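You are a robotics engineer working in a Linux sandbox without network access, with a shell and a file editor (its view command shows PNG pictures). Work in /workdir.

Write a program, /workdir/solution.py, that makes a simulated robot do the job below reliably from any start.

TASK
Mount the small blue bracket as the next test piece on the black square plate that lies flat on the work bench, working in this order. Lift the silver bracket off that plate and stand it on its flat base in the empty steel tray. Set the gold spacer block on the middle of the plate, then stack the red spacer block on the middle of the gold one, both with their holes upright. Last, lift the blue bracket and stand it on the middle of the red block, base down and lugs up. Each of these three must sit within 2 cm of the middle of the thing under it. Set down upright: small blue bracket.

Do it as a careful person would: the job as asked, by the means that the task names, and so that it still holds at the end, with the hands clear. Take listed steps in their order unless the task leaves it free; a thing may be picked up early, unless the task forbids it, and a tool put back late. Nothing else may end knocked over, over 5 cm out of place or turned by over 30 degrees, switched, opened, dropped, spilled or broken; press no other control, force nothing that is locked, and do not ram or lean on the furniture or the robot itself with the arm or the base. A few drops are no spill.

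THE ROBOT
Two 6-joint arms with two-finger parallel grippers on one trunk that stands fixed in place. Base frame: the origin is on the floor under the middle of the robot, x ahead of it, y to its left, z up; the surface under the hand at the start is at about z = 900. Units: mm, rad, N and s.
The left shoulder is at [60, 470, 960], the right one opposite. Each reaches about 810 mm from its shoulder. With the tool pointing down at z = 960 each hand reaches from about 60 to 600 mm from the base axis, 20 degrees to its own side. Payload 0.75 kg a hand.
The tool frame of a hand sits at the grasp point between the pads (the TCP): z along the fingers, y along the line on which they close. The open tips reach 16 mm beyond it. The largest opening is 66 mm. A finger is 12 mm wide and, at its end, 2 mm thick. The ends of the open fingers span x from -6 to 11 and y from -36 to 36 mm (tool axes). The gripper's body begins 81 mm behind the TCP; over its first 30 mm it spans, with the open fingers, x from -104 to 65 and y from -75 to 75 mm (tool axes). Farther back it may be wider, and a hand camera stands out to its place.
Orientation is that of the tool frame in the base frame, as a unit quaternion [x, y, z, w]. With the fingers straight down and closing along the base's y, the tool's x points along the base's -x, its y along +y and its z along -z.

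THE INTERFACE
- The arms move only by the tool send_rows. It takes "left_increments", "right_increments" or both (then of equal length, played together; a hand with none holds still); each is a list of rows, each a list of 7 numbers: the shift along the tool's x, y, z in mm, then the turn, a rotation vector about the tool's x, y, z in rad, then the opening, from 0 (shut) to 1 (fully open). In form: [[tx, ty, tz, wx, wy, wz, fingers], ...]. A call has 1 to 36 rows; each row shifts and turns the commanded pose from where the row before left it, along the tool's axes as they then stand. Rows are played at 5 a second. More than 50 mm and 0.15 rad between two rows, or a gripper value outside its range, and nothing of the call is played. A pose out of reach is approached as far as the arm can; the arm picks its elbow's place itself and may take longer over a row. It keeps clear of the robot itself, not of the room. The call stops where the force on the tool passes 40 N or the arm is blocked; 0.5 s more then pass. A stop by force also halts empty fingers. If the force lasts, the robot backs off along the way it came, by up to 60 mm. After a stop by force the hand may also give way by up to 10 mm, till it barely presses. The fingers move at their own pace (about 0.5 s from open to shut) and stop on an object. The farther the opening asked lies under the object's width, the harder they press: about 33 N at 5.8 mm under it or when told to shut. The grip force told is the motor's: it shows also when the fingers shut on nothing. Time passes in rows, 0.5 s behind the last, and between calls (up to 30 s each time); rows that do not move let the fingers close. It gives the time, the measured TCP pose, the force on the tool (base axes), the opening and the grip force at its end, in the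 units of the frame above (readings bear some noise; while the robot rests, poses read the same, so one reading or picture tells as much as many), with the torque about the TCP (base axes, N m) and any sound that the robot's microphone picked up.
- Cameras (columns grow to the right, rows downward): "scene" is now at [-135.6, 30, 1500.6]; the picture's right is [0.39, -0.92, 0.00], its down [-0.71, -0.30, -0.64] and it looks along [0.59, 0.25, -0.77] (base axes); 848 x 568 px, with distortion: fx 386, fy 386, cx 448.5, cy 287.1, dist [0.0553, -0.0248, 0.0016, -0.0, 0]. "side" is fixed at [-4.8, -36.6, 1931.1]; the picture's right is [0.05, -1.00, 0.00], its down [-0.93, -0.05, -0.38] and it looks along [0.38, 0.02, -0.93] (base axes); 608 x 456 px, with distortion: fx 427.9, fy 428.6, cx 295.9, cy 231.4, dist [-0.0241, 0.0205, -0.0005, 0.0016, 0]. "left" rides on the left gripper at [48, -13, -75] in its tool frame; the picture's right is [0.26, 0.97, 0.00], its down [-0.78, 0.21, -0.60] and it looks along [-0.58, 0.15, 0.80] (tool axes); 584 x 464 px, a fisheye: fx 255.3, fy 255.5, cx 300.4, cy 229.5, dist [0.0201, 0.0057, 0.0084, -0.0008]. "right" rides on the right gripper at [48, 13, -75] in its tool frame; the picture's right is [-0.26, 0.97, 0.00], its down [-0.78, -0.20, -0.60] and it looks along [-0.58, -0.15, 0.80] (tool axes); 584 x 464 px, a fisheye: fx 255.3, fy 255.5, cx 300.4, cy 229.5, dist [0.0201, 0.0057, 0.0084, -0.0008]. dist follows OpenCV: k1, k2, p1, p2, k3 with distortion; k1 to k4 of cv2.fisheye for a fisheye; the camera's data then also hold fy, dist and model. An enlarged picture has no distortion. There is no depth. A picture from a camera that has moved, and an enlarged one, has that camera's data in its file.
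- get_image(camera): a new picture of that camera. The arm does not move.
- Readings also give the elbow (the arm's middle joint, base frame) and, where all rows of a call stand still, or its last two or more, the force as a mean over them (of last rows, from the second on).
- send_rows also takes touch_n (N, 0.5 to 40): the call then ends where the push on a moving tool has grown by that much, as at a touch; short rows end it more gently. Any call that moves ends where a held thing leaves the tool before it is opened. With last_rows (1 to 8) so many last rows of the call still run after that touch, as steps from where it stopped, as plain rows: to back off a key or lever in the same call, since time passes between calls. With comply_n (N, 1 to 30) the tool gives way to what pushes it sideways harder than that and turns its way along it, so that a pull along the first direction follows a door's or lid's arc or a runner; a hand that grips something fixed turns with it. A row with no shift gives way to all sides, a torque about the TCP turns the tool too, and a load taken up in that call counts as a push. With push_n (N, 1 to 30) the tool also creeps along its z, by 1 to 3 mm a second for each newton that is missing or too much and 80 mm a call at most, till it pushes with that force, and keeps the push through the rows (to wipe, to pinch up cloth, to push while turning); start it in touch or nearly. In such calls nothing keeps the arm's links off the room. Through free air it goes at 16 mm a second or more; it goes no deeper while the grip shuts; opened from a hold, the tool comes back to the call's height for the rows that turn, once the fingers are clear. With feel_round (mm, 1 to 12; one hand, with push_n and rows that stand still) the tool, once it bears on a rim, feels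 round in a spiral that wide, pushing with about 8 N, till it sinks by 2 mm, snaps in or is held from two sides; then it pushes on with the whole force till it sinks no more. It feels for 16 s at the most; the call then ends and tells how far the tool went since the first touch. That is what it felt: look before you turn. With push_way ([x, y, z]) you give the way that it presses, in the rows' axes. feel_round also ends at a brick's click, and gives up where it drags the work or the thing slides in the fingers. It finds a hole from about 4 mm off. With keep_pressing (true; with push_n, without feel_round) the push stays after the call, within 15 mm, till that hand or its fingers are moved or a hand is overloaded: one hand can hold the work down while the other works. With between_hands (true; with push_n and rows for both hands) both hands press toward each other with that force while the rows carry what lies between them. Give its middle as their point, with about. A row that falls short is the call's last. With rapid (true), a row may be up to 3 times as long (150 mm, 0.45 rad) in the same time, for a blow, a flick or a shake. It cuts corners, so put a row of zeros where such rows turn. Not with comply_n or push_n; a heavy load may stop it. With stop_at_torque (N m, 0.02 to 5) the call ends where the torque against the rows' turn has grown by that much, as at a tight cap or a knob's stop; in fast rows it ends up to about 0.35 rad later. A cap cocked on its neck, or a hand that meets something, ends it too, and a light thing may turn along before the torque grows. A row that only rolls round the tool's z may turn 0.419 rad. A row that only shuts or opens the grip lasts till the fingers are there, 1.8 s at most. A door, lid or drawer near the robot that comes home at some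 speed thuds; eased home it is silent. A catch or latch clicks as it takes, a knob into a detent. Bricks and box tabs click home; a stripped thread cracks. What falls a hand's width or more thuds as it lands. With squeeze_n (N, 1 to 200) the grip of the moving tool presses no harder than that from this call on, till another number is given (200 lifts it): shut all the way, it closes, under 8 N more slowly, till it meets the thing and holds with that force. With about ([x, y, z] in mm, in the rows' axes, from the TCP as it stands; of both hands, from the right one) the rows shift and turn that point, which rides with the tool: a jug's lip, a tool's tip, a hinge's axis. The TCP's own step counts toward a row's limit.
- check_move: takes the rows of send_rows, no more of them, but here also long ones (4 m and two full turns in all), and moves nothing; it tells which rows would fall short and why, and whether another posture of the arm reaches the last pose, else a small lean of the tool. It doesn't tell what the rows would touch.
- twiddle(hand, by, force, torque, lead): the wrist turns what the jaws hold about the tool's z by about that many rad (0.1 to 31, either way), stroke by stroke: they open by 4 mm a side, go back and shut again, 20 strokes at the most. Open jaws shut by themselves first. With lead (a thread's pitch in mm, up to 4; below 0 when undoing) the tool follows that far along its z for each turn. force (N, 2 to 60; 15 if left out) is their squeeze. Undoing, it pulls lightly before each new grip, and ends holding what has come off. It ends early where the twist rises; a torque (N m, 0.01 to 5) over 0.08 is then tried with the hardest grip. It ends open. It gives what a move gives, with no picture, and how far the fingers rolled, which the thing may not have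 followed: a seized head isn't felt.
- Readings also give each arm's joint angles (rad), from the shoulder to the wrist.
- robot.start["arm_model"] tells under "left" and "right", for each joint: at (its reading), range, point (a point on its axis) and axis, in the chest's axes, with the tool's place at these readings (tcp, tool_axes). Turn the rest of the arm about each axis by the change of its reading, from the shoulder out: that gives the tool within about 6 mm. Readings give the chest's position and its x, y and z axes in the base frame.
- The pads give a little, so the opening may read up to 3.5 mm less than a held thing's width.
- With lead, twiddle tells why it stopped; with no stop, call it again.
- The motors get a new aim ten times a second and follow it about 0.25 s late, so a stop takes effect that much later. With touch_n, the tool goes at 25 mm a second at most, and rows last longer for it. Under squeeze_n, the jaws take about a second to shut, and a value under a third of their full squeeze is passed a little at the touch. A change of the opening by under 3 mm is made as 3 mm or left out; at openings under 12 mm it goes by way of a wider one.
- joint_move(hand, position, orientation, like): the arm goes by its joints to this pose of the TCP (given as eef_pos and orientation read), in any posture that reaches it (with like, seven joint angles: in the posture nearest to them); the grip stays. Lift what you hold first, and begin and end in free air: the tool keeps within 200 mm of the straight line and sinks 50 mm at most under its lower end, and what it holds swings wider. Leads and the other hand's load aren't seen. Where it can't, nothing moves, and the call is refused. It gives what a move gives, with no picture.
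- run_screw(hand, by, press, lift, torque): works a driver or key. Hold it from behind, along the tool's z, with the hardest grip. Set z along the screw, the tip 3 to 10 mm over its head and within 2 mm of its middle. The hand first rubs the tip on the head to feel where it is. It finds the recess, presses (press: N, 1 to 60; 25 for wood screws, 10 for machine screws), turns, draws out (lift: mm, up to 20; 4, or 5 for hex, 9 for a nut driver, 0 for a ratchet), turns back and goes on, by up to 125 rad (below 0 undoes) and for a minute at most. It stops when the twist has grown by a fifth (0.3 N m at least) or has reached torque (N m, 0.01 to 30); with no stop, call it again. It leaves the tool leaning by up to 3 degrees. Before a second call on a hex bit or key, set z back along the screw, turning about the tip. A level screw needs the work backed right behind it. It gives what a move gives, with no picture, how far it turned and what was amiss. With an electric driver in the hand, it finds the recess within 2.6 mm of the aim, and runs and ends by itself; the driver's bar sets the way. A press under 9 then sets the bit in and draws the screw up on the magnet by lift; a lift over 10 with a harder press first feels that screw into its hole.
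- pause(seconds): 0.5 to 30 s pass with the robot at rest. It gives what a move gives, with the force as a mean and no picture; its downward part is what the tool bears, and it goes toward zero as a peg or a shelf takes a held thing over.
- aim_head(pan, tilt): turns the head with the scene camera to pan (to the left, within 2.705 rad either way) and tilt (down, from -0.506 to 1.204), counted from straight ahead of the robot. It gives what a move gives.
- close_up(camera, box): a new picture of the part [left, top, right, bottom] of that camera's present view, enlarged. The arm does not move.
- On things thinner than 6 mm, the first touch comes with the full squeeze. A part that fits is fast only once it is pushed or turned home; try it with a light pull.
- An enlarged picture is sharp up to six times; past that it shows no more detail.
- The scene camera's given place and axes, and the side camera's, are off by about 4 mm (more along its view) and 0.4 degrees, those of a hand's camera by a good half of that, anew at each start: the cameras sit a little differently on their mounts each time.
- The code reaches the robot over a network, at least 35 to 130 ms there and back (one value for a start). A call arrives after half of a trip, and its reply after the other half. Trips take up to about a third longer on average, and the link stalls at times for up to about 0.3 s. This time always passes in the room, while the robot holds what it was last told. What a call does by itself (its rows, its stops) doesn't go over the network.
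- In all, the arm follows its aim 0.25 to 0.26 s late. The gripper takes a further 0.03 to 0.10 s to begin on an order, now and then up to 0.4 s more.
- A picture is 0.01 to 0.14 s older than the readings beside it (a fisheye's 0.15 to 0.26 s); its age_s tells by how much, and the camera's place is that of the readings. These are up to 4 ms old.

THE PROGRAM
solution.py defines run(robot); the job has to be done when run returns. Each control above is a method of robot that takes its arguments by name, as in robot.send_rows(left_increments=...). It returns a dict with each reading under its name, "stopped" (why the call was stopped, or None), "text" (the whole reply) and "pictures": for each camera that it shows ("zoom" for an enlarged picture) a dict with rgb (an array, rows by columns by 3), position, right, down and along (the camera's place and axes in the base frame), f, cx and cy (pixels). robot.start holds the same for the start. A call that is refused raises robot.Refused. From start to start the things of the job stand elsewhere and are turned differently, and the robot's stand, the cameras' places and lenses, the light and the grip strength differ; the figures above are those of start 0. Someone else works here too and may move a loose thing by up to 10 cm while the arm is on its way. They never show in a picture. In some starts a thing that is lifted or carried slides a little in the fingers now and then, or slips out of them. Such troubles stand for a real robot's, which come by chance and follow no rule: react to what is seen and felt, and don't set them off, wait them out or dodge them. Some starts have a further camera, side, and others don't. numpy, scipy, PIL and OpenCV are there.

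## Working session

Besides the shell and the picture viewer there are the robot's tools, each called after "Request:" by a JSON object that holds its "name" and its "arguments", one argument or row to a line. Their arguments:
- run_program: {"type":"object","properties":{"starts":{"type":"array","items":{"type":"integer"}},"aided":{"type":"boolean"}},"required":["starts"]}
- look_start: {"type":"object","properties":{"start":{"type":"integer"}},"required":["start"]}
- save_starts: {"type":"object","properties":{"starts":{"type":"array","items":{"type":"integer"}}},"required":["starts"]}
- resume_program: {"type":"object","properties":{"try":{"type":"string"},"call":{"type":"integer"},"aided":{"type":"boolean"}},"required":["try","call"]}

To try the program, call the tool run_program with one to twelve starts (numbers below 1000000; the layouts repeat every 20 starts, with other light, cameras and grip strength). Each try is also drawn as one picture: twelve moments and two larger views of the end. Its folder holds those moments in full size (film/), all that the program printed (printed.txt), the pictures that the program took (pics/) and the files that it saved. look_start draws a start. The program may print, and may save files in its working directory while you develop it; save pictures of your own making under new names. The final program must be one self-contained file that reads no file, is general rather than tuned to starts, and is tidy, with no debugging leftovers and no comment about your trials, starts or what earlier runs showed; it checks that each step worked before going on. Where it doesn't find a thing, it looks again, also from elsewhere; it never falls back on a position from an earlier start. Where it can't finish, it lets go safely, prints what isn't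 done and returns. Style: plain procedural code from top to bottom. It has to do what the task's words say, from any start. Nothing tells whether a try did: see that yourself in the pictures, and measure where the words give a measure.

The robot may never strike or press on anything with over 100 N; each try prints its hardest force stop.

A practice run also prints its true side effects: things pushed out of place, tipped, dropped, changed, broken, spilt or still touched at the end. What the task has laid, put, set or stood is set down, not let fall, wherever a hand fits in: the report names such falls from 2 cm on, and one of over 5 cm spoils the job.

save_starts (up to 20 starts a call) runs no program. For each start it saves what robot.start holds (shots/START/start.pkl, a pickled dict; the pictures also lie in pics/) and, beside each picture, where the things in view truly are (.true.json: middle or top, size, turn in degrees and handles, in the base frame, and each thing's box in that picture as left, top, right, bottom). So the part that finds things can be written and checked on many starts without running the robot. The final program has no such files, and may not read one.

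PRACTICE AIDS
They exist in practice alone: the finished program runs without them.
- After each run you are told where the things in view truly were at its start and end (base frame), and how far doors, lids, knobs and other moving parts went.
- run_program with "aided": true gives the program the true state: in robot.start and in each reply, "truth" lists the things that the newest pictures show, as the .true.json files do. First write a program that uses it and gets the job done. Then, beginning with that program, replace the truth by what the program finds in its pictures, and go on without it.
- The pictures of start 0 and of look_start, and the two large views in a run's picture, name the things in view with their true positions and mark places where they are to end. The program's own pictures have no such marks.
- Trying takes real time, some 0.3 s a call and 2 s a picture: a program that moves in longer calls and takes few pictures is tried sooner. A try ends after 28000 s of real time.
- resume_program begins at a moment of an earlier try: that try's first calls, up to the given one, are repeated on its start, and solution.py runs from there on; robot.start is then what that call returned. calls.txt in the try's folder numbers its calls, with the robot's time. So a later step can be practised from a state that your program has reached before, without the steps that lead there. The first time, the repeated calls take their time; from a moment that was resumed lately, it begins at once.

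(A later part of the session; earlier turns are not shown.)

```bash
cd /workdir && cat build.sh && wc -l vis.py act.py solution.py && awk 'length>120{print FILENAME":"FNR": "$0}' vis.py act.py
```

```text
#!/bin/bash
cd /workdir; cat vis.py act.py > core.py
if [ "$1" = final ]; then cp core.py solution.py; else (cat core.py; echo; grep -v '^from vis' dbg.py; cat wrapdbg.py) > solution.py; fi
   561 vis.py
   640 act.py
  1201 solution.py
  2402 total
vis.py:159:            for k, (sx, sy) in enumerate([(1, 1), (-1, 1), (-1, -1), (1, -1)]) for a in (k + np.arange(4) / 3) * np.pi / 2]
vis.py:381:                 plate=0.5 * ~bench + 0.5 * (grey & (bright < -0.5)), silver=(np.abs(red) < 0.15) & (blue < 0.85) & ~bench)
vis.py:404:         out = np.maximum(np.abs(x * np.cos(a) + y * np.sin(a)) - half[0], np.abs(y * np.cos(a) - x * np.sin(a)) - half[1])
vis.py:406:         best = np.maximum(best, cv2.filter2D(wanted, -1, inner / inner.sum()) - cv2.filter2D(unwanted, -1, border / border.sum()))
vis.py:485:     inside, outside = (colour_classes(tones_at(pic, points + by * unit(points - middle)) - pic["bench"]) for by in (-2.5, 12))
act.py:183:             boxes.append((np.array(middle), turn(np.radians(angle) * UP)[:2, :2], np.array(size) / 2, points[:, 2].max()))
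act.py:251:     scene = dict(things, finger1=tool @ upright([0, arm["width"] / 2, 0]), finger2=tool @ upright([0, -arm["width"] / 2, 0]))
act.py:396:         best = min(best, (costs[i, j] + crowding(points, boxes, job["room"], floor), i, HEADINGS[j]), key=lambda b: b[0])
act.py:452:         direct = {hand: [best_set_down(job, name, table, lean, opening, spot_costs[:, None]) for lean in range(len(LEANS))]
```

```bash
cd /workdir && cat vis.py
```

```text
"""Moves the silver bracket to the tray, then stacks the gold block, the red block and the blue bracket on the plate.

The things are found by matching the edges of their known shapes in the head camera's pictures. Near a thing, the
hand's camera tells where the hand truly is and how it holds. After each move the bench is looked over again, and
the next move is chosen from what is seen. Units are mm and rad; a pose is a 4 x 4 matrix in the base frame.
"""
from contextlib import suppress

import cv2
import numpy as np
from scipy.spatial import ConvexHull
from scipy.spatial.transform import Rotation

# The job: each thing with what it is to stand on, in order.
STEPS = (("silver", "tray"), ("gold", "plate"), ("red", "gold"), ("blue", "red"))
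TITLES = dict(silver="silver bracket", tray="steel tray", gold="gold block", plate="black plate",
              red="red block", blue="blue bracket")
LOOSE = ("silver", "gold", "red", "blue")
BLOCKS = ("gold", "red")
GREY = ("plate", "tray", "silver")
ROUNDS = 24
MOST_SETBACKS = 6  # in a row

# The bench, and a map of it in square cells.
UP = np.array([0.0, 0.0, 1.0])
BENCH = 900.0
TRAY_FLOOR = 4.0
CELL = 4.0
MAP = np.dstack(np.meshgrid(np.arange(160, 720, CELL), np.arange(-660, 660, CELL), [BENCH + 10], indexing="ij"))

# Seeing. A thing's support is the share of its expected edges that a picture shows.
SURE = dict(blue=0.6, red=0.6, gold=0.55, plate=0.6, tray=0.55, silver=0.55)  # support, in the order of search
MATCHED, GONE = 0.4, 0.22  # support in a hand's picture
ATTITUDES = Rotation.from_rotvec([[0, 0, 0], [np.pi / 2, 0, 0], [0, 0.35, 0], [0.3, 0, 0]]).as_matrix()
DOUBT_FIRST, DOUBT_MOVED, DOUBT_NEAR = np.array([[12, 0.07], [7, 0.025], [2, 0.01]])  # of the hand's place and turn

# The arms.
DOWN = np.diag([-1.0, 1.0, -1.0])  # the tool's axes with the fingers straight down
HEADINGS = np.radians(np.arange(-180, 180, 10))
LEANS = np.radians(np.arange(-45, 51, 5))
REACH = 0.965  # of the stretched arm
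SLACK = np.array([0.019, 0.008])  # of shoulder and elbow
SAG = np.array([4.6e-5, 2e-5])  # of shoulder and elbow, for each mm of lever
MOST_LAG = np.array([8, 8, 8, 0.04, 0.04, 0.04])
FULL_OPENING, EMPTY = 66.0, 4.0
LUG_LENGTH = 29.0
TIP_GAP = dict(gold=7.0, red=7.0, silver=9.0, blue=9.0)  # between the fingertips and what the thing stands on
CLUTTER = 4.0  # the height that is allowed for small things on the bench
MARGIN = 30.0  # under a carried thing, which may slide down in the fingers
RELAY_COST = 5.0


class Trouble(Exception):
    """A step did not go as planned."""


# ---------------------------------------------------------------- poses

def turn(vector):
    return Rotation.from_rotvec(vector).as_matrix()


def turn_of(matrix):
    return Rotation.from_matrix(matrix).as_rotvec()


def pose(axes, place):
    out = np.eye(4)
    out[:3, :3], out[:3, 3] = axes, place
    return out


def apply(frame, points):
    return points @ frame[:3, :3].T + frame[:3, 3]


def shifted(frame, by):
    return pose(frame[:3, :3], frame[:3, 3] + by)


def upright(place):
    return pose(np.eye(3), place)


def first(pair):
    return pair[0]


def unit(v):
    return v / np.maximum(np.linalg.norm(v, axis=-1, keepdims=True), 1e-9)


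# ---------------------------------------------------------------- shapes

def edge(a, b, face1, face2, smooth=False, pitch=2.5):
    """Samples of an edge: point, direction, the two faces' normals, and whether it shows only in outline."""
    count = max(1, int(round(np.linalg.norm(b - a) / pitch)))
    return [np.r_[a + (b - a) * (i + 0.5) / count, unit(b - a), face1, face2, smooth] for i in range(count)]


def ring(middle, radius, normal):
    u = unit(np.cross(normal, [0.6, 0.5, 0.3]))
    v = np.cross(normal, u)
    return [np.r_[middle + radius * (u * np.cos(a) + v * np.sin(a)), v * np.cos(a) - u * np.sin(a), normal, normal, 0]
            for a in np.arange(10) * np.pi / 5]


def prism(outline, along, pitch=2.5):
    """Edges and corners of a convex outline swept by a vector."""
    outline, along = np.array(outline, float), np.array(along, float)
    axis = unit(along)
    ahead = np.roll(outline, -1, 0)
    sides = unit(np.cross(ahead - outline, axis))
    sides *= np.sign(sides[0] @ (outline[0] - outline.mean(0)))
    edges = []
    for i, (a, b) in enumerate(zip(outline, ahead)):
        edges += edge(a, b, sides[i], -axis, pitch=pitch) + edge(a + along, b + along, sides[i], axis, pitch=pitch)
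        edges += edge(a, a + along, sides[i], sides[i - 1], sides[i] @ sides[i - 1] > 0.7, pitch)
    return edges, np.vstack([outline, outline + along])


def box(x, y, low, high, pitch=2.5):
    return prism([[x, y, low], [-x, y, low], [-x, -y, low], [x, -y, low]], [0, 0, high - low], pitch)


def shape(size, edges, solids, chamfer=0.0):
    edges = np.array(edges).reshape(-1, 13)
    sharp = (edges[:, 6:9] * edges[:, 9:12]).sum(1) < 0.5
    edges[sharp, :3] -= chamfer * (edges[sharp, 6:9] + edges[sharp, 9:12])
    return dict(size=np.array(size, float), edges=edges, solids=solids, corners=np.vstack(solids),
                planes=[np.unique(ConvexHull(s).equations.round(4), axis=0) for s in solids])


def block_shape():
    edges, solid = box(20, 20, -12.5, 12.5)
    return shape([40, 40, 25], edges + ring(12.5 * UP, 3.3, UP) + ring(-12.5 * UP, 3.3, -UP), [solid], 0.45)


def bracket_shape():
    edges, base = box(35, 14, -19, -11)
    solids = [base]
    arc = [(14 * np.cos(a), 5 + 14 * np.sin(a)) for a in np.linspace(0, np.pi, 11)]
    for side in (-1, 1):
        lug_edges, lug = prism([[x, 7.2 * side, z] for x, z in [(17, -11)] + arc + [(-17, -11)]], [0, 6.8 * side, 0])
        out = np.array([0.0, side, 0.0])
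        edges += lug_edges + ring(14 * out + 5 * UP, 4.5, out) + ring(7.2 * out + 5 * UP, 4.5, -out)
        edges += ring(np.array([26.0 * side, 0, -11]), 2.75, UP)
        solids.append(lug)
    return shape([70, 28, 38], edges, solids, 0.2)


def plate_shape():
    edges, solid = box(40, 40, -2.5, 2.5, 3.5)
    return shape([80, 80, 5], edges, [solid], 0.1)


def tray_shape():
    rim = [[sx * 91 + 9 * np.cos(a), sy * 53.5 + 9 * np.sin(a), -9.7]
           for k, (sx, sy) in enumerate([(1, 1), (-1, 1), (-1, -1), (1, -1)]) for a in (k + np.arange(4) / 3) * np.pi / 2]
    edges, _ = prism(rim, [0, 0, 20.7], 7)
    walls = [box(100, 1.5, -11, 11)[1] + [0, 61 * s, 0] for s in (-1, 1)]
    walls += [box(1.5, 62.5, -11, 11)[1] + [98.5 * s, 0, 0] for s in (-1, 1)]
    return shape([200, 125, 22], edges, [w * [0.97, 0.97, 1] for w in walls], 0.5)


def finger_shape(side):
    """The room that a finger takes in a picture, measured from its pad."""
    tip, knuckle, boss, root = ([[x, side * y, z] for x in xs for y in ys] for xs, ys, z in (
        ((-8, 13), (0.5, 6), 18), ((-10, 24), (0.5, 24), -33), ((-10, 28), (10, 36), -36), ((-12, 28), (2, 40), -80)))
    return shape([0, 0, 0], [], [np.array(tip + knuckle, float), np.array(knuckle + boss + root, float)])


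SHAPES = dict(gold=block_shape(), red=block_shape(), silver=bracket_shape(), blue=bracket_shape(),
              plate=plate_shape(), tray=tray_shape(), finger1=finger_shape(1), finger2=finger_shape(-1))


# ---------------------------------------------------------------- pictures

def view(picture, fix):
    """A picture with its camera's corrected pose and its colour gradients."""
    light = np.log(picture["rgb"].astype(np.float32) + 20)
    red, green, blue = cv2.split(cv2.GaussianBlur(light, (0, 0), 1.0))
    tones = cv2.merge([(red + green + blue) / 3, red - green, 0.7 * ((red + green) / 2 - blue)])
    axes = np.array([picture["right"], picture["down"], picture["along"]], float).T
    return dict(picture, fix=fix, frame=fix @ pose(Rotation.from_matrix(axes).as_matrix(), picture["position"]),
                gx=cv2.Sobel(tones, cv2.CV_32F, 1, 0, scale=1 / 8), gy=cv2.Sobel(tones, cv2.CV_32F, 0, 1, scale=1 / 8))


def project(pic, points):
    q = (points - pic["frame"][:3, 3]) @ pic["frame"][:3, :3]
    x, y, z = q[..., 0], q[..., 1], q[..., 2]
    k = pic.get("dist", np.zeros(5))
    if pic.get("model") == "fisheye":
        r = np.maximum(np.hypot(x, y), 1e-9)
        a = np.minimum(np.arctan2(r, z), 1.5)
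        a2 = a * a
        scale = a * (1 + a2 * (k[0] + a2 * (k[1] + a2 * (k[2] + a2 * k[3])))) / r
        x, y = x * scale, y * scale
    else:
        x, y = x / np.maximum(z, 1), y / np.maximum(z, 1)
        r2 = np.minimum(x * x + y * y, 2.5)
        scale = 1 + r2 * (k[0] + r2 * (k[1] + r2 * k[4]))
        x, y = (x * scale + 2 * k[2] * x * y + k[3] * (r2 + 2 * x * x),
                y * scale + 2 * k[3] * x * y + k[2] * (r2 + 2 * y * y))
    return np.stack([pic["cx"] + pic["f"] * x, pic["cy"] + pic.get("fy", pic["f"]) * y], -1)


def sample(image, uv):
    flat = uv.reshape(len(uv), -1, 2).astype(np.float32)
    out = cv2.remap(image, flat, None, cv2.INTER_LINEAR, borderMode=cv2.BORDER_CONSTANT)
    return out.reshape(uv.shape[:-1] + image.shape[2:])


def screened(eye, points, name, frame):
    """Which points the named thing hides from the eye."""
    back = np.linalg.inv(frame)
    eye, points = apply(back, eye), apply(back, points)
    out = np.zeros(len(points), bool)
    for planes in SHAPES[name]["planes"]:
        start = planes[:, :3] @ eye + planes[:, 3] + 0.7
        slope = (points - eye) @ planes[:, :3].T
        meet = -start / np.where(np.abs(slope) < 1e-9, 1e-9, slope)
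        enter = np.where(slope < 0, meet, 0).max(1)
        leave = np.where(slope >= 0, meet, 1).min(1)
        out |= enter < np.minimum(leave, 1)
    return out


def seen_edges(pic, name, things):
    """The edge samples of a thing that the camera sees: points, normals in the picture and weights."""
    frame, eye = things[name], pic["frame"][:3, 3]
    e = SHAPES[name]["edges"]
    points, axes = apply(frame, e[:, :3]), frame[:3, :3]
    to_eye = unit(eye - points) @ axes
    facing1, facing2 = (e[:, 6:9] * to_eye).sum(1), (e[:, 9:12] * to_eye).sum(1)
    outline = (facing1 > 0) != (facing2 > 0)
    keep = outline | (np.minimum(facing1, facing2) > 0.15) & (e[:, 12] == 0)
    points, ways, outline = points[keep], e[keep, 3:6] @ axes.T, outline[keep]
    uv = project(pic, points)
    run = project(pic, points + 0.5 * ways) - uv
    height, width = pic["rgb"].shape[:2]
    keep = (uv > 4).all(1) & (uv < [width - 5, height - 5]).all(1)
    for other, other_frame in things.items():
        keep &= ~screened(eye, points, other, other_frame)
    if pic.get("model") == "fisheye":
        keep &= np.hypot(*(uv - [pic["cx"], pic["cy"]]).T) < 1.12 * pic["f"]
    length = np.linalg.norm(run, axis=1)
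    weight = np.where(outline, 1.0, 0.6) * length / max(length.max(initial=0), 1e-9)
    return points[keep], unit(run[keep] @ [[0, 1], [-1, 0]]), weight[keep]


def strength(gx, gy, nx, ny):
    """From 0 to 1: how much the gradients look like an edge with this normal."""
    across = ((gx * nx + gy * ny) ** 2).sum(-1)
    whole = (gx * gx + gy * gy).sum(-1) + 1e-9
    return (across / whole) ** 3 * across / (across + 0.03 ** 2), across


def find_edges(pic, uv, normals, reach):
    """For each sample, the offset along its normal to the likeliest edge, and that edge's strength."""
    steps = np.arange(-reach - 1, reach + 1.01, 0.5)
    line = uv[:, None] + normals[:, None] * steps[:, None]
    power, across = strength(sample(pic["gx"], line), sample(pic["gy"], line),
                             normals[:, 0, None, None], normals[:, 1, None, None])
    peak = (across[:, 1:-1] >= across[:, :-2]) & (across[:, 1:-1] > across[:, 2:])
    worth = peak * power[:, 1:-1] * across[:, 1:-1] ** 0.15 * np.exp(-0.5 * (steps[1:-1] / (0.7 * reach)) ** 2)
    best, rows = worth.argmax(1) + 1, np.arange(len(uv))
    a, b, c = across[rows, best - 1], across[rows, best], across[rows, best + 1]
    fine = np.clip(0.5 * (a - c) / np.minimum(a - 2 * b + c, -1e-12), -0.5, 0.5)
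    return steps[best] + 0.5 * fine, power[rows, best] * (worth.max(1) > 0)


def edge_maps(pic, spread):
    """For eight edge directions, how near each pixel is to such an edge."""
    maps = []
    kernel = cv2.getStructuringElement(cv2.MORPH_ELLIPSE, (2 * spread + 1,) * 2)
    for a in np.arange(8) * np.pi / 8:
        power = strength(pic["gx"], pic["gy"], np.float32(np.cos(a)), np.float32(np.sin(a)))[0]
        maps.append(cv2.GaussianBlur(cv2.dilate(power, kernel), (0, 0), 0.5 + spread / 2))
    return np.array(maps)


def shift_scores(pic, maps, edges, shifts):
    """How well the edge samples match the picture when moved by each of the shifts."""
    points, normals, weight = edges
    uv = np.rint(project(pic, points + shifts[:, None])).astype(int)
    way = np.rint(np.arctan2(normals[:, 1], normals[:, 0]) * 8 / np.pi).astype(int) % 8
    hits = maps[way, uv[..., 1].clip(0, maps.shape[1] - 1), uv[..., 0].clip(0, maps.shape[2] - 1)]
    return hits @ weight / max(weight.sum(), 1e-9)


def grid(*ranges):
    return np.stack(np.meshgrid(*ranges), -1).reshape(-1, len(ranges))


def support(pic, name, things):
    """The share of a thing's expected edges that the picture shows, and how much of it is in view."""
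    points, normals, weight = seen_edges(pic, name, things)
    if len(points) < 8:
        return 0.0, 0.0
    offset, power = find_edges(pic, project(pic, points), normals, 3)
    return float(weight @ (power * np.exp(-(offset / 2.0) ** 4)) / weight.sum()), float(weight.sum())


def fit(pic, things, groups, reaches, judged=None):
    """Moves groups of things until their edges lie on the picture's.

    A group is (names, frame, sigmas): its things move as one, and sigmas tells how far
    they may be expected to move along and about each axis of the frame."""
    things = dict(things)
    names = judged or [n for n in things if any(n in g[0] for g in groups)]
    prior = 1 / np.maximum(np.concatenate([g[2] for g in groups]), 1e-6)
    total = np.zeros(len(prior))
    for reach in reaches:
        rows, offsets, weights = [], [], []
        for name in names:
            points, normals, weight = seen_edges(pic, name, things)
            if len(points) < 8:
                continue
            uv = project(pic, points)
            offset, power = find_edges(pic, uv, normals, reach)
            slope = np.stack([((project(pic, points + 0.1 * d) - uv) * normals).sum(1) / 0.1 for d in np.eye(3)], 1)
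            rows.append(np.hstack([np.c_[slope @ f[:3, :3], np.cross(points - f[:3, 3], slope) @ f[:3, :3]]
                                   * (name in members) for members, f, _ in groups]))
            offsets.append(offset)
            weights.append(weight * power)
        if not rows:
            break
        rows, offsets, weights = np.vstack(rows), np.concatenate(offsets), np.concatenate(weights)
        step = np.zeros(len(prior))
        for scale in (0.6 * reach, 0.4 * reach, 0.3 * reach, 0.25 * reach):
            w = 0.1 * weights / (1 + ((offsets - rows @ step) / max(scale, 0.8)) ** 2) ** 2
            step = np.linalg.solve(rows.T @ (rows * w[:, None]) + np.diag(prior ** 2),
                                   rows.T @ (w * offsets) - prior ** 2 * total)
        total += step
        for (members, f, _), part in zip(groups, step.reshape(-1, 6)):
            for name in members:
                things[name] = f @ pose(turn(part[3:]), part[:3]) @ np.linalg.inv(f) @ things[name]
    return things


# ---------------------------------------------------------------- finding things with the head camera

def corners(name, frame):
    return apply(frame, SHAPES[name]["corners"])


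def surface(name, frame):
    """The height at which something put on this thing rests."""
    heights = corners(name, frame)[:, 2]
    return heights.min() + TRAY_FLOOR if name == "tray" else heights.max()


def lies_over(point, name, frame, margin=0.0):
    """Whether a point, seen from above, is at least margin inside the thing's outline."""
    outline = cv2.convexHull(corners(name, frame)[:, :2].astype(np.float32))
    return cv2.pointPolygonTest(outline, (float(point[0]), float(point[1])), True) >= margin


def along_ray(eye, point, height):
    return eye + (point - eye) * (height - eye[2]) / (point[2] - eye[2])


def map_cell(points):
    return (points[..., 1::-1] - MAP[0, 0, 1::-1]) / CELL


def tones_at(pic, points):
    """Brightness, redness and blueness at these points, on a log scale."""
    light = np.log(sample(cv2.GaussianBlur(pic["rgb"].astype(np.float32), (0, 0), 0.6), project(pic, points)) + 10)
    return np.stack([light.mean(-1), light[..., 0] - light[..., 1], light[..., 2] - light[..., 1]], -1)


def colour_classes(tones):
    """What each point may belong to, from its tones less those of the bench."""
    bright, red, blue = np.moveaxis(tones, -1, 0)
    grey = (np.abs(red) < 0.15) & (blue > 0.2) & (blue < 0.85)
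    bench = (np.abs(red) < 0.08) & (np.abs(blue) < 0.2) & (bright > -0.55) & (bright < 0.3)
    return dict(red=red > 0.6, blue=(blue > 0.85) & (red < 0.1), bench=bench, tray=grey,
                gold=(red < 0.6) & ((red > 0.1) | (bright > 0.2) & (red > 0.035)),
                plate=0.5 * ~bench + 0.5 * (grey & (bright < -0.5)), silver=(np.abs(red) < 0.15) & (blue < 0.85) & ~bench)


def covered(whole, things):
    """The cells of the map that these things hide from the camera."""
    cells = np.zeros(MAP.shape[:2], np.uint8)
    for name, frame in things.items():
        shadow = np.array([along_ray(whole["frame"][:3, 3], p, BENCH + 10) for p in corners(name, frame)])
        outline = cv2.convexHull(np.rint(map_cell(shadow)).astype(np.int32))
        cv2.polylines(cv2.fillConvexPoly(cells, outline, 1), [outline], True, 1, 5)
    return cells > 0


def likely_places(whole, name, things):
    """Places on the bench where a patch of the thing's colour and size stands out, the best first."""
    half = SHAPES[name]["size"][:2] / 2 + SHAPES[name]["size"][2] / 6
    span = int((np.hypot(*half) + 20) / CELL)
    x, y = np.mgrid[-span:span + 1, -span:span + 1] * CELL
    rivals = {n: frame for n, frame in things.items() if name == "silver" or name in GREY and n not in LOOSE}
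    wanted = 1.0 * whole["classes"][name] * ~covered(whole, rivals)
    unwanted = 1.5 * ~(whole["classes"]["bench"] | covered(whole, things)) if name in GREY else wanted
    best = np.zeros(MAP.shape[:2])
    for a in np.arange(12) * np.pi / 12:
        out = np.maximum(np.abs(x * np.cos(a) + y * np.sin(a)) - half[0], np.abs(y * np.cos(a) - x * np.sin(a)) - half[1])
        inner, border = out < 0, (out > 5) & (out < 20)
        best = np.maximum(best, cv2.filter2D(wanted, -1, inner / inner.sum()) - cv2.filter2D(unwanted, -1, border / border.sum()))
    places = []
    while len(places) < 4 and best.max() > 0.2:
        places.append(MAP[np.unravel_index(best.argmax(), best.shape)])
        best[np.linalg.norm(MAP - places[-1], axis=-1) < 50] = 0
    return places


def overview(robot, camera, fix):
    """A whole picture, with the bench's tone and the colour classes over the map of the bench."""
    whole = view(robot.get_image(camera=camera)["pictures"][camera], fix)
    tones = tones_at(whole, MAP)
    bench = np.median(tones[(np.abs(MAP[..., 0] - 430) < 120) & (np.abs(MAP[..., 1]) < 300)], axis=0)
    return dict(whole, camera=camera, bench=bench, classes=colour_classes(tones - bench))


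def close_up(robot, whole, point):
    height, width = whole["rgb"].shape[:2]
    ends = project(whole, point + np.outer([-160, 160], whole["frame"][:3, 0]))
    half = np.clip(np.linalg.norm(ends[1] - ends[0]) / 2, 30, width / 2) * np.array([1, height / width])
    middle = np.clip(project(whole, point), half, [width, height] - half)
    box = np.r_[middle - half, middle + half].astype(int).tolist()
    picture = robot.close_up(camera=whole["camera"], box=box)["pictures"]["zoom"]
    return dict(view(picture, whole["fix"]), bench=whole["bench"])


def halved(pic):
    rgb = cv2.resize(pic["rgb"], None, fx=0.5, fy=0.5, interpolation=cv2.INTER_AREA)
    return view(dict(pic, rgb=rgb, f=pic["f"] / 2, cx=pic["cx"] / 2 - 0.25, cy=pic["cy"] / 2 - 0.25), pic["fix"])


def refit(pic, name, frame, things, give):
    """Fits a thing whose distance from the camera is not known. Gives its likeness and its pose."""
    sight = unit(frame[:3, 3] - pic["frame"][:3, 3])
    across = unit(np.cross(sight, UP))
    ray = pose(np.array([across, np.cross(sight, across), sight]).T, frame[:3, 3])
    groups = [([name], ray, [5, 5, 10, 0, 0, 0]), ([name], upright(frame[:3, 3]), [0, 0, 0, give, give, 0.2])]
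    things = fit(pic, {**things, name: frame}, groups, (9, 7, 5, 4, 3, 3))
    return likeness(pic, name, things), things[name]


def matches(pic, name, around, radius, attitude, things):
    """Poses near a place at which the thing's edges match the picture, each after its likeness."""
    small = halved(pic)
    maps, eye, size = edge_maps(small, 2), pic["frame"][:3, 3], SHAPES[name]["size"]
    shifts = grid(*[np.arange(-radius, radius + 1, 2.5)] * 2, [0])
    flat = attitude[2, 2] == 1
    period = np.pi * (2 if not flat else 0.5 if size[0] == size[1] else 1)
    levels = (2, 28, 54) if flat and name in ("gold", "red", "blue") else (0,)
    for level in levels:
        middle = along_ray(eye, around, BENCH + level + np.abs(attitude[2]) @ size / 2)
        trials = []
        for yaw in np.linspace(0, period, int(period * np.hypot(*size[:2]) / 11), endpoint=False):
            frame = pose(turn(yaw * UP) @ attitude, middle)
            edges = seen_edges(small, name, {**(things if radius < 40 else {}), name: frame})
            if len(edges[0]) >= 20:
                scores = shift_scores(small, maps, [e[::1 + len(e) // 90] for e in edges], shifts)
                trials.append((scores.max(), shifted(frame, shifts[scores.argmax()])))
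        for _, frame in sorted(trials, key=first)[-2 if len(levels) > 1 else -4:]:
            yield refit(pic, name, frame, things, 0.03 if flat else 0.1)


def rocked(pic, name, match, things):
    """Improves the match of a thing that may lean on something, by tipping it each way in turn."""
    for _ in range(3):
        tips = [refit(pic, name, match[1] @ pose(turn(angle * axis), 0), things, 0.1)
                for axis in np.eye(3) for angle in (-0.24, -0.12, 0.12, 0.24)]
        if max(tips, key=first)[0] < match[0] + 0.03:
            break
        match = max(tips, key=first)
    return match


def likeness(pic, name, things):
    """How far the picture shows the thing, as a multiple of what makes it sure; nothing if it cannot be the thing."""
    points, frame = seen_edges(pic, name, things)[0], things[name]
    middle, others = frame[:3, 3], [n for n in things if n != name]
    if len(points) < 8 or any(np.linalg.norm(things[n][:3, 3] - middle) < 14 for n in others if {n, name} < set(LOOSE)):
        return 0.0
    inside, outside = (colour_classes(tones_at(pic, points + by * unit(points - middle)) - pic["bench"]) for by in (-2.5, 12))
    alone = not any(lies_over(middle, n, things[n], -25) for n in others)
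    if inside[name].mean() < 0.3 or name in GREY and alone and outside["bench"].mean() < 0.4:
        return 0.0
    share, amount = support(pic, name, things)
    in_view = min(amount / (0.24 * len(SHAPES[name]["edges"])), 1)
    return share / SURE[name] * in_view * (1.0 if np.abs(frame[2, :3]).max() > 0.99 else 0.85)


def recognise(robot, whole, name, things):
    """Looks closely at where the thing was last. Gives its pose and the picture if it is still there."""
    pic = close_up(robot, whole, things[name][:3, 3])
    things = fit(pic, things, [([name], upright(things[name][:3, 3]), [3, 3, 0, 0, 0, 0.08])], (14, 10, 7, 5, 4, 3, 3))
    return (things[name], pic) if likeness(pic, name, things) > 0.85 else None


def search(robot, whole, name, found, enough):
    """Looks closely at the likely places in turn. Gives the thing's pose and the picture that shows it, or None."""
    things = {n: frame for n, (frame, _) in found.items()}
    places = [(place, 25) for place in likely_places(whole, name, things)]
    if name == "silver":
        places = [(things[n][:3, 3], radius) for n, radius in (("plate", 40), ("tray", 110)) if n in things] + places
    for upper, lower in STEPS[2:]:
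        if lower == name and upper in things and things[upper][2, 3] > BENCH + 30:
            places.insert(0, (things[upper][:3, 3] - (SHAPES[upper]["size"] + SHAPES[name]["size"]) * UP / 2, 12.5))
    best = (enough, None, None)
    for around, radius in places:
        pic, here = close_up(robot, whole, around), (0.0, None)
        for attitude in ATTITUDES if name in LOOSE else ATTITUDES[:1]:
            here = max(here, *matches(pic, name, around, radius, attitude, things), here, key=first)
            if here[0] > 1 and np.abs(attitude[2]).max() > 0.99:
                break
        else:
            if name in LOOSE and here[0] > 0:
                here = rocked(pic, name, here, things)
        best = max(best, (*here, pic), key=first)
        if best[0] > 1:
            break
    return best[1:] if best[0] > enough else None


def levelled(axes):
    """The nearest attitude that lies flat on a face, unless the thing plainly leans."""
    k = np.abs(axes[2]).argmax()
    way = np.cross(axes[:, k] * np.sign(axes[2, k]), UP)
    return turn(way) @ axes if np.linalg.norm(way) < 0.12 else axes


def bring_to_rest(found, head):
    """One camera leaves the distance open; each thing is moved along its ray until it rests on something."""
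    def order(name):
        return name in LOOSE, np.linalg.norm(along_ray(head, found[name][0][:3, 3], BENCH) - head)

    things = {}
    for name in sorted(found, key=order):
        frame, pic = found[name]
        eye, axes = pic["frame"][:3, 3], levelled(frame[:3, :3])
        ends = corners(name, pose(axes, 0))
        above = -ends[:, 2].min()
        foot = ends[ends[:, 2] < 2 - above].mean(0)
        middle = along_ray(eye, frame[:3, 3], BENCH + above)
        for other in sorted(things, key=lambda n: surface(n, things[n])):
            raised = along_ray(eye, frame[:3, 3], surface(other, things[other]) + above)
            merely_behind = raised[2] > frame[2, 3] + 13 and not lies_over(middle, other, things[other], -15)
            if name in LOOSE and lies_over(raised + foot, other, things[other]) and not merely_behind:
                middle = raised
        things[name] = pose(axes, middle)
    for name, (_, pic) in found.items():
        things = fit(pic, things, [([name], upright(things[name][:3, 3]), [3, 3, 0, 0, 0, 0.1])], (4, 3, 3))
    return things


def room_map(whole, things):
    """For each cell of the map, the distance to the bench's edge or to anything on it but the known things."""
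    free = (whole["classes"]["bench"] | covered(whole, things)).astype(np.uint8)
    free = np.pad(cv2.medianBlur(free, 3)[1:-1, 1:-1], 1)
    return CELL * cv2.distanceTransform(free, cv2.DIST_L2, 5)
```

```bash
cd /workdir && sed -n 1,330p act.py
```

```text
# ---------------------------------------------------------------- the arms

def wrap(angle):
    return (angle + np.pi) % (2 * np.pi) - np.pi


def tool_axes(heading, lean, roll=0.0):
    """The tool's axes when its fingers lean from straight down toward a heading."""
    angles = np.stack(np.broadcast_arrays(heading, -np.asarray(lean), roll), -1)
    return (Rotation.from_euler("ZYX", angles.reshape(-1, 3)).as_matrix() @ DOWN).reshape(angles.shape[:-1] + (3, 3))


def bearing(arm, place):
    return np.arctan2(place[..., 1] - arm["shoulder"][1], place[..., 0] - arm["shoulder"][0])


def to_numbers(arm, frame):
    """A tool pose as place, heading, lean and roll; the heading runs on as the wrist turns."""
    heading, pitch, roll = Rotation.from_matrix(frame[:3, :3] @ DOWN).as_euler("ZYX")
    ahead = bearing(arm, frame[:3, 3])
    return np.r_[frame[:3, 3], ahead + wrap(heading - ahead), -pitch, roll]


def to_pose(numbers):
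    return pose(tool_axes(*numbers[3:]), numbers[:3])


def note(arm, reply):
    hand = arm["hand"]
    arm["read"] = pose(Rotation.from_quat(reply[hand + "_orientation"]).as_matrix(), reply[hand + "_eef_pos"])
    arm["width"] = reply[hand + "_gripper_width"]


def new_arm(robot, hand):
    model = robot.start["arm_model"][hand]
    shoulder, elbow, wrist = np.array(model["point"])[[1, 3, 5]]
    arm = dict(hand=hand, shoulder=robot.start["chest position"] + shoulder @ np.array(robot.start["chest axes"]),
               upper=np.linalg.norm(elbow - shoulder), fore=np.linalg.norm(wrist - elbow),
               tool=np.linalg.norm(model["tcp"] - wrist), error=np.zeros((2, 3)), doubt=DOUBT_FIRST,
               mount=np.zeros(3), ways=np.zeros(2), opening=FULL_OPENING, held=None, grip=None, origin=None, mishaps=[])
    note(arm, robot.start)
    arm["command"] = command_for(arm, arm["read"])
    return arm


def corrected(arm, frame, sign=1):
    """From a pose as the motors read it to the true one, or back. The error turns with the arm's bearing."""
    shift, twist = sign * arm["error"] @ turn(bearing(arm, frame[:3, 3]) * UP).T
    return pose(turn(twist) @ frame[:3, :3], frame[:3, 3] + shift)


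def tool_pose(arm):
    return corrected(arm, arm["read"])


def wrist_offset(arm, axes, place):
    return place - arm["tool"] * axes[..., 2] - arm["shoulder"]


def within_reach(arm, numbers):
    """The pose, drawn toward the shoulder as far as needed for the arm to reach it."""
    offset = wrist_offset(arm, tool_axes(*numbers[3:]), numbers[:3])
    most = np.sqrt((0.975 * (arm["upper"] + arm["fore"])) ** 2 - offset[2] ** 2)
    return numbers - np.r_[unit(offset[:2]) * max(np.linalg.norm(offset[:2]) - most, 0), np.zeros(4)]


def strain(arm, axes, place):
    """How awkward tool poses are for the arm, the more so near a mishap; infinite where it cannot take them."""
    offset = wrist_offset(arm, axes, place + 12 * UP)
    span = np.linalg.norm(offset, axis=-1)
    outward = unit(offset * [1, 1, 0])
    slope = np.arcsin(offset[..., 2] / span) - np.arccos(np.clip(
        (arm["fore"] ** 2 + span ** 2 - arm["upper"] ** 2) / (2 * arm["fore"] * span), -1, 1))
    forearm = np.cos(slope)[..., None] * outward + np.sin(slope)[..., None] * UP
    hinge = unit(np.cross(forearm, axes[..., 2]))
    bend, swivel, spin = (np.arccos(np.clip((a * b).sum(-1), -1, 1)) for a, b in (
        (forearm, axes[..., 2]), (hinge, np.cross(UP, outward)), (hinge, axes[..., 1])))
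    stretch = span / (arm["upper"] + arm["fore"])
    lean = np.arctan2(-axes[..., 2, 0], -axes[..., 2, 2])
    cost = ((np.maximum(stretch - 0.87, 0) / 0.035) ** 2 + (spin / 1.2) ** 2 + (swivel / 0.8) ** 2
            + (np.maximum(0.7 - bend, 0) / 0.2) ** 2 + ((lean - 0.25) / 0.28) ** 2)
    for frame in arm["mishaps"]:
        alike = (axes * frame[:3, :3]).sum((-2, -1)) > 1 + 2 * np.cos(0.2)
        cost = cost + 1.5 * (alike & (np.linalg.norm(place - frame[:3, 3], axis=-1) < 70))
    fine = (stretch < REACH) & (bend > 0.3) & (bend < 2.05) & (swivel < 1.4) & (spin < 2.2)
    return np.where(fine, cost, np.inf)


def linkage(arm, frame):
    """The shoulder's and the elbow's angle at a tool pose, their places, and the direction of their axes."""
    offset = wrist_offset(arm, frame[:3, :3], frame[:3, 3])
    span, upper, fore = np.linalg.norm(offset), arm["upper"], arm["fore"]
    inner = np.arccos(np.clip([(upper ** 2 + span ** 2 - fore ** 2) / (2 * upper * span),
                               (upper ** 2 + fore ** 2 - span ** 2) / (2 * upper * fore)], -1, 1))
    rise, outward = np.arcsin(offset[2] / span) + inner[0], unit(offset * [1, 1, 0])
    joints = arm["shoulder"] + np.outer([0, upper], np.cos(rise) * outward + np.sin(rise) * UP)
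    return np.array([rise, inner[1]]), joints, np.cross(outward, UP)


def command_for(arm, frame):
    """What to command for a pose: shoulder and elbow sag, and stay behind by their slack in the way they last went."""
    _, joints, axis = linkage(arm, frame)
    leads = SLACK * arm["ways"] + SAG * np.cross(axis, frame[:3, 3] - joints)[:, 2]
    for joint, lead in zip(joints[::-1], leads[::-1]):
        frame = pose(turn(lead * axis), joint) @ upright(-joint) @ frame
    return to_numbers(arm, frame)


def in_steps(path):
    """The path after its first pose, in steps that are short enough for one row each."""
    counts = [int(max(np.linalg.norm(d[:3]) / 32, np.abs(d[3:]).sum() / 0.14)) + 1 for d in np.diff(path, axis=0)]
    return [numbers for a, b, count in zip(path, path[1:], counts) for numbers in np.linspace(a, b, count + 1)[1:]]


def drive(robot, arm, commands):
    """Sends the arm through commanded poses and waits a row at the end."""
    steps = in_steps([arm["command"], *commands, commands[-1]])
    for start in range(0, len(steps), 36):
        poses = [to_pose(numbers) for numbers in [arm["command"]] + steps[start:start + 36]]
        rows = [np.r_[step[:3, 3], turn_of(step[:3, :3]), arm["opening"] / FULL_OPENING].tolist()
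                for step in np.linalg.inv(poses[:-1]) @ poses[1:]]
        reply = robot.send_rows(**{arm["hand"] + "_increments": rows})
        note(arm, reply)
        arm["command"] = to_numbers(arm, arm["read"] if reply["stopped"] else poses[-1])
        if reply["stopped"]:
            raise Trouble(f"the {arm['hand']} arm {reply['stopped'].split(';')[0]}")


def play(robot, arm, path):
    """Moves through true poses, given as numbers, and takes up a joint's slack wherever it turns back."""
    path = [to_numbers(arm, corrected(arm, to_pose(numbers), -1)) for numbers in path]
    frames = [to_pose(numbers) for numbers in in_steps([to_numbers(arm, arm["read"])] + path)]
    angles, commands = linkage(arm, arm["read"])[0], []
    for last, frame in zip([arm["read"]] + frames, frames):
        change = linkage(arm, frame)[0] - angles
        change[np.abs(change) < 0.004] = 0
        ways = np.where(change, np.sign(change), arm["ways"])
        if (ways != arm["ways"]).any():
            arm["ways"] = ways
            commands.append(command_for(arm, last))
        commands.append(command_for(arm, frame))
        angles += change
    drive(robot, arm, commands)
    # Rows are relative, so what is left of the lag is made up for by counting on from where the arm has got to.
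    arm["command"] += np.clip(command_for(arm, arm["read"]) - arm["command"], -MOST_LAG, MOST_LAG)


def settle(robot, arm, goal, aside=8.0, height=5.0):
    """Moves to a true pose, and again where the joints lag by more than is allowed."""
    numbers = within_reach(arm, to_numbers(arm, goal))
    for _ in range(3):
        play(robot, arm, [numbers])
        miss = tool_pose(arm)[:3, 3] - numbers[:3]
        if np.linalg.norm(miss[:2]) < aside and -height - 2 < miss[2] < height:
            return


def set_fingers(robot, arm, opening):
    arm["opening"] = opening
    note(arm, robot.send_rows(**{arm["hand"] + "_increments": [[0, 0, 0, 0, 0, 0, opening / FULL_OPENING]] * 2}))


# ---------------------------------------------------------------- keeping clear

def hand_points(opening):
    """Points on the fingers and the gripper's body, in the tool's frame."""
    sections = ((16, -6, 11, 3), (6, -6, 13, 7), (-6, -7, 15, 11), (-20, -8, 19, 16), (-36, -9, 23, 24),
                (-44, -10, 27, 36), (-62, -10, 27, 38))
    fingers = [[x, side * (opening / 2 + y), z] for z, back, front, thick in sections
               for x in np.linspace(back, front, 3) for y in (0, thick) for side in (-1, 1)]
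    return np.vstack([fingers, grid(np.linspace(-110, 70, 10), np.linspace(-75, 75, 9), [-81])])


def obstacles(things, leave_out):
    """Each solid part as an upright box: middle, axes and half sizes seen from above, and its top."""
    boxes = []
    for name in set(things) - {leave_out}:
        for solid in SHAPES[name]["solids"]:
            points = apply(things[name], solid)
            middle, size, angle = cv2.minAreaRect(points[:, :2].astype(np.float32))
            boxes.append((np.array(middle), turn(np.radians(angle) * UP)[:2, :2], np.array(size) / 2, points[:, 2].max()))
    return boxes


def beside(points, obstacle):
    middle, axes, half, _ = obstacle
    return np.linalg.norm(np.maximum(np.abs((points[..., :2] - middle) @ axes) - half, 0), axis=-1)


def crowding(points, boxes, room, floor):
    """A cost for how near the points come to what stands higher than the floor; infinite where they would touch."""
    gap = min([np.maximum(beside(points, b), points[:, 2] - b[3]).min() for b in boxes if b[3] > floor + 2] + [20])
    low = points[points[:, 2] < BENCH + 18]
    on_clutter = len(low) > 0 and sample(room, map_cell(low)).min() < CELL
    if gap < 2.5 or points[:, 2].min() < floor - 1:
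        return np.inf
    return (max(14 - gap, 0) / 3.5) ** 2 + 5 * on_clutter


def travel(robot, arm, things, goal, margin):
    """Rises, then crosses the bench to above the goal, passing over everything by the margin."""
    points = hand_points(max(arm["width"], arm["opening"]))
    if arm["held"]:
        points = np.vstack([points, apply(arm["grip"], SHAPES[arm["held"]]["edges"][::3, :3])])
    start, end = to_numbers(arm, tool_pose(arm)), to_numbers(arm, goal)
    count = int(max(np.linalg.norm(end[:3] - start[:3]) / 26, np.abs(end[3:] - start[3:]).sum() / 0.12)) + 2
    path = np.linspace(start, end, count)
    boxes = obstacles(things, arm["held"])
    for numbers in path:
        swept = apply(to_pose(within_reach(arm, numbers)), points)
        under = np.max([np.where(beside(swept, b) < 22, b[3], BENCH + CLUTTER) for b in boxes], axis=0)
        needed = numbers[2] + (under + margin - swept[:, 2]).max()
        numbers[2] = needed if arm["held"] else max(needed, numbers[2])
    path[-1, 2] = max(path[-1, 2], end[2])
    steps = np.arange(count)
    path[:, 2] = (path[:, 2] - 14 * np.abs(steps[:, None] - steps)).max(1)
    if path[0, 2] > start[2] + 3:
        settle(robot, arm, to_pose(path[0]))
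    play(robot, arm, [within_reach(arm, numbers) for numbers in path[1:]])
    arm["doubt"] = np.maximum(arm["doubt"], DOUBT_MOVED if abs(end[4] - start[4]) < 0.65 else DOUBT_FIRST)


def park(robot, arm):
    """Takes the hand up and to its own side, out of the head camera's way."""
    goal = pose(DOWN, arm["shoulder"] + [240, 0, 170])
    if np.linalg.norm(arm["read"][:3, 3] - goal[:3, 3]) < 40:
        return
    here = to_numbers(arm, tool_pose(arm))
    if here[2] < BENCH + 150:
        settle(robot, arm, shifted(tool_pose(arm), 35 * UP), 10, 10)
        here[2] = BENCH + 160
        play(robot, arm, [within_reach(arm, here)])
    play(robot, arm, [to_numbers(arm, goal)])


# ---------------------------------------------------------------- looking with the hand's camera

def camera_fix(arm):
    """What takes the given place of the hand's camera to its true one."""
    return tool_pose(arm) @ upright(arm["mount"]) @ np.linalg.inv(arm["read"])


def look(robot, arm, things, focus=None):
    """Matches the hand's picture with the known things, which tells where the hand truly is and how it holds.

    Gives the support of each thing that is near."""
    picture = robot.get_image(camera=arm["hand"])["pictures"][arm["hand"]]
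    pic, tool, held = view(picture, camera_fix(arm)), tool_pose(arm), arm["held"]
    scene = dict(things, finger1=tool @ upright([0, arm["width"] / 2, 0]), finger2=tool @ upright([0, -arm["width"] / 2, 0]))
    maps = edge_maps(pic, 3)
    if held:
        scene[held] = tool @ arm["grip"]
        arm["grip"] = np.linalg.inv(tool) @ match_held(pic, maps, scene, held, tool)
        # The pads hold the thing in their middle, so any offset across them is the camera's.
        arm["mount"][1] = np.clip(arm["mount"][1] - arm["grip"][1, 3], -6, 6)
        arm["grip"][1, 3] = 0
        pic, scene[held] = view(picture, camera_fix(arm)), tool @ arm["grip"]
    resting = [n for n in things if n != held]
    near = [n for n in resting if n == focus or lies_over(tool[:3, 3], n, things[n], -75)]
    scene = match_resting(pic, maps, scene, resting, near or resting, upright(tool[:3, 3]), arm["doubt"])
    anchor = next(n for n in resting if n != focus)
    if focus:
        scene = fit(pic, scene, [(resting, upright(tool[:3, 3]), np.repeat(arm["doubt"], 3) / 2),
                                 ([focus], upright(scene[focus][:3, 3]), [1, 1, 0, 0, 0, 0.03])], (4, 3, 3))
    seen = {n: support(pic, n, scene) for n in near or resting}
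    shares, amounts = np.array(list(seen.values())).T
    if shares @ amounts > MATCHED * max(amounts.sum(), 10):
        back = things[anchor] @ np.linalg.inv(scene[anchor])
        if focus:
            things[focus] = back @ scene[focus]
        true = back @ tool
        error = np.array([true[:3, 3] - arm["read"][:3, 3], turn_of(true[:3, :3] @ arm["read"][:3, :3].T)])
        arm["error"], arm["doubt"] = error @ turn(bearing(arm, arm["read"][:3, 3]) * UP), DOUBT_NEAR
    return {n: seen[n] for n in near}


def match_resting(pic, maps, scene, resting, near, centre, doubt):
    """Moves all resting things as one until they lie on the picture."""
    world = [(resting, centre, np.repeat(doubt, 3))]
    trials = [scene]
    edges = [np.concatenate(part) for part in zip(*[seen_edges(pic, n, scene) for n in near])]
    if doubt[0] > DOUBT_NEAR[0] and len(edges[0]) > 30:
        span = np.linspace(-2.5, 2.5, 21)
        shifts = grid(span, span, span[2::4])
        scores = shift_scores(pic, maps, [e[::1 + len(e) // 150] for e in edges], doubt[0] * shifts)
        best = doubt[0] * shifts[(scores - 0.01 * (shifts ** 2).sum(1)).argmax()]
        trials.append(fit(pic, {**scene, **{n: shifted(scene[n], best) for n in resting}}, world, (8, 6, 4, 4), near))
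    trials = [fit(pic, trial, world, (10, 8, 6, 4, 3, 3)) for trial in trials]
    return max(trials, key=lambda trial: sum(np.prod(support(pic, n, trial)) for n in resting))


def match_held(pic, maps, scene, name, tool):
    """Finds how the thing sits between the pads; it can slide along them and swing about them."""
    shifts = grid(np.arange(-16, 17, 2.0), [-2, 0, 2], np.arange(-16, 17, 2.0)) @ tool[:3, :3].T
    trials = []
    for swing in np.arange(-0.4, 0.41, 0.1):
        frame = pose(turn(swing * tool[:3, 1]) @ scene[name][:3, :3], scene[name][:3, 3])
        scores = shift_scores(pic, maps, [e[::2] for e in seen_edges(pic, name, {**scene, name: frame})], shifts)
        trials.append((scores.max(), shifted(frame, shifts[scores.argmax()])))
    frames = [scene[name]] + [f for _, f in sorted(trials, key=lambda t: -t[0])[:2]]
    fits = [fit(pic, {**scene, name: f}, [([name], pose(tool[:3, :3], f[:3, 3]), [3, 2, 3, 0.015, 0.08, 0.015])],
                (10, 8, 6, 4, 4, 3)) for f in frames]
    shares = np.array([support(pic, name, f)[0] for f in fits])
    return fits[(shares + [0.04, 0, 0]).argmax()][name]


def confirm(robot, job, arm, focus):
    """Looks, and makes sure that the thing aimed at and its neighbours are still in their places."""
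    if arm["held"] and arm["width"] < EMPTY:
        raise Trouble(f"the {TITLES[arm['held']]} has left the fingers")
    for name, (share, amount) in look(robot, arm, job["things"], focus).items():
        least = MATCHED if name == focus else GONE if amount > 30 and not job["setbacks"] else 0
        if share < least * np.clip((amount - 10) / 30, 0, 1):
            raise Trouble(f"the {TITLES[name]} is not where it was seen")


def survey(robot, job):
    """Finds all things anew with the head's camera, and with the hands' cameras what that one does not show."""
    known = job["things"]
    holder = next((arm for arm in job["arms"].values() if arm["held"]), None)
    wanted = [n for n in SURE if not (holder and holder["held"] == n)]
    head = overview(robot, "scene", np.eye(4))
    afresh = job["setbacks"] in (2, 4) and not holder
    expected = {n: known[n] for n in wanted if n in known and not afresh}
    enough = 1.0 if holder else 0.85 - 0.03 * job["setbacks"]
    found = {name: hit for name in expected if (hit := recognise(robot, head, name, expected))}
    for arm in [None] + ([] if holder else list(job["arms"].values())):
        whole = head
```

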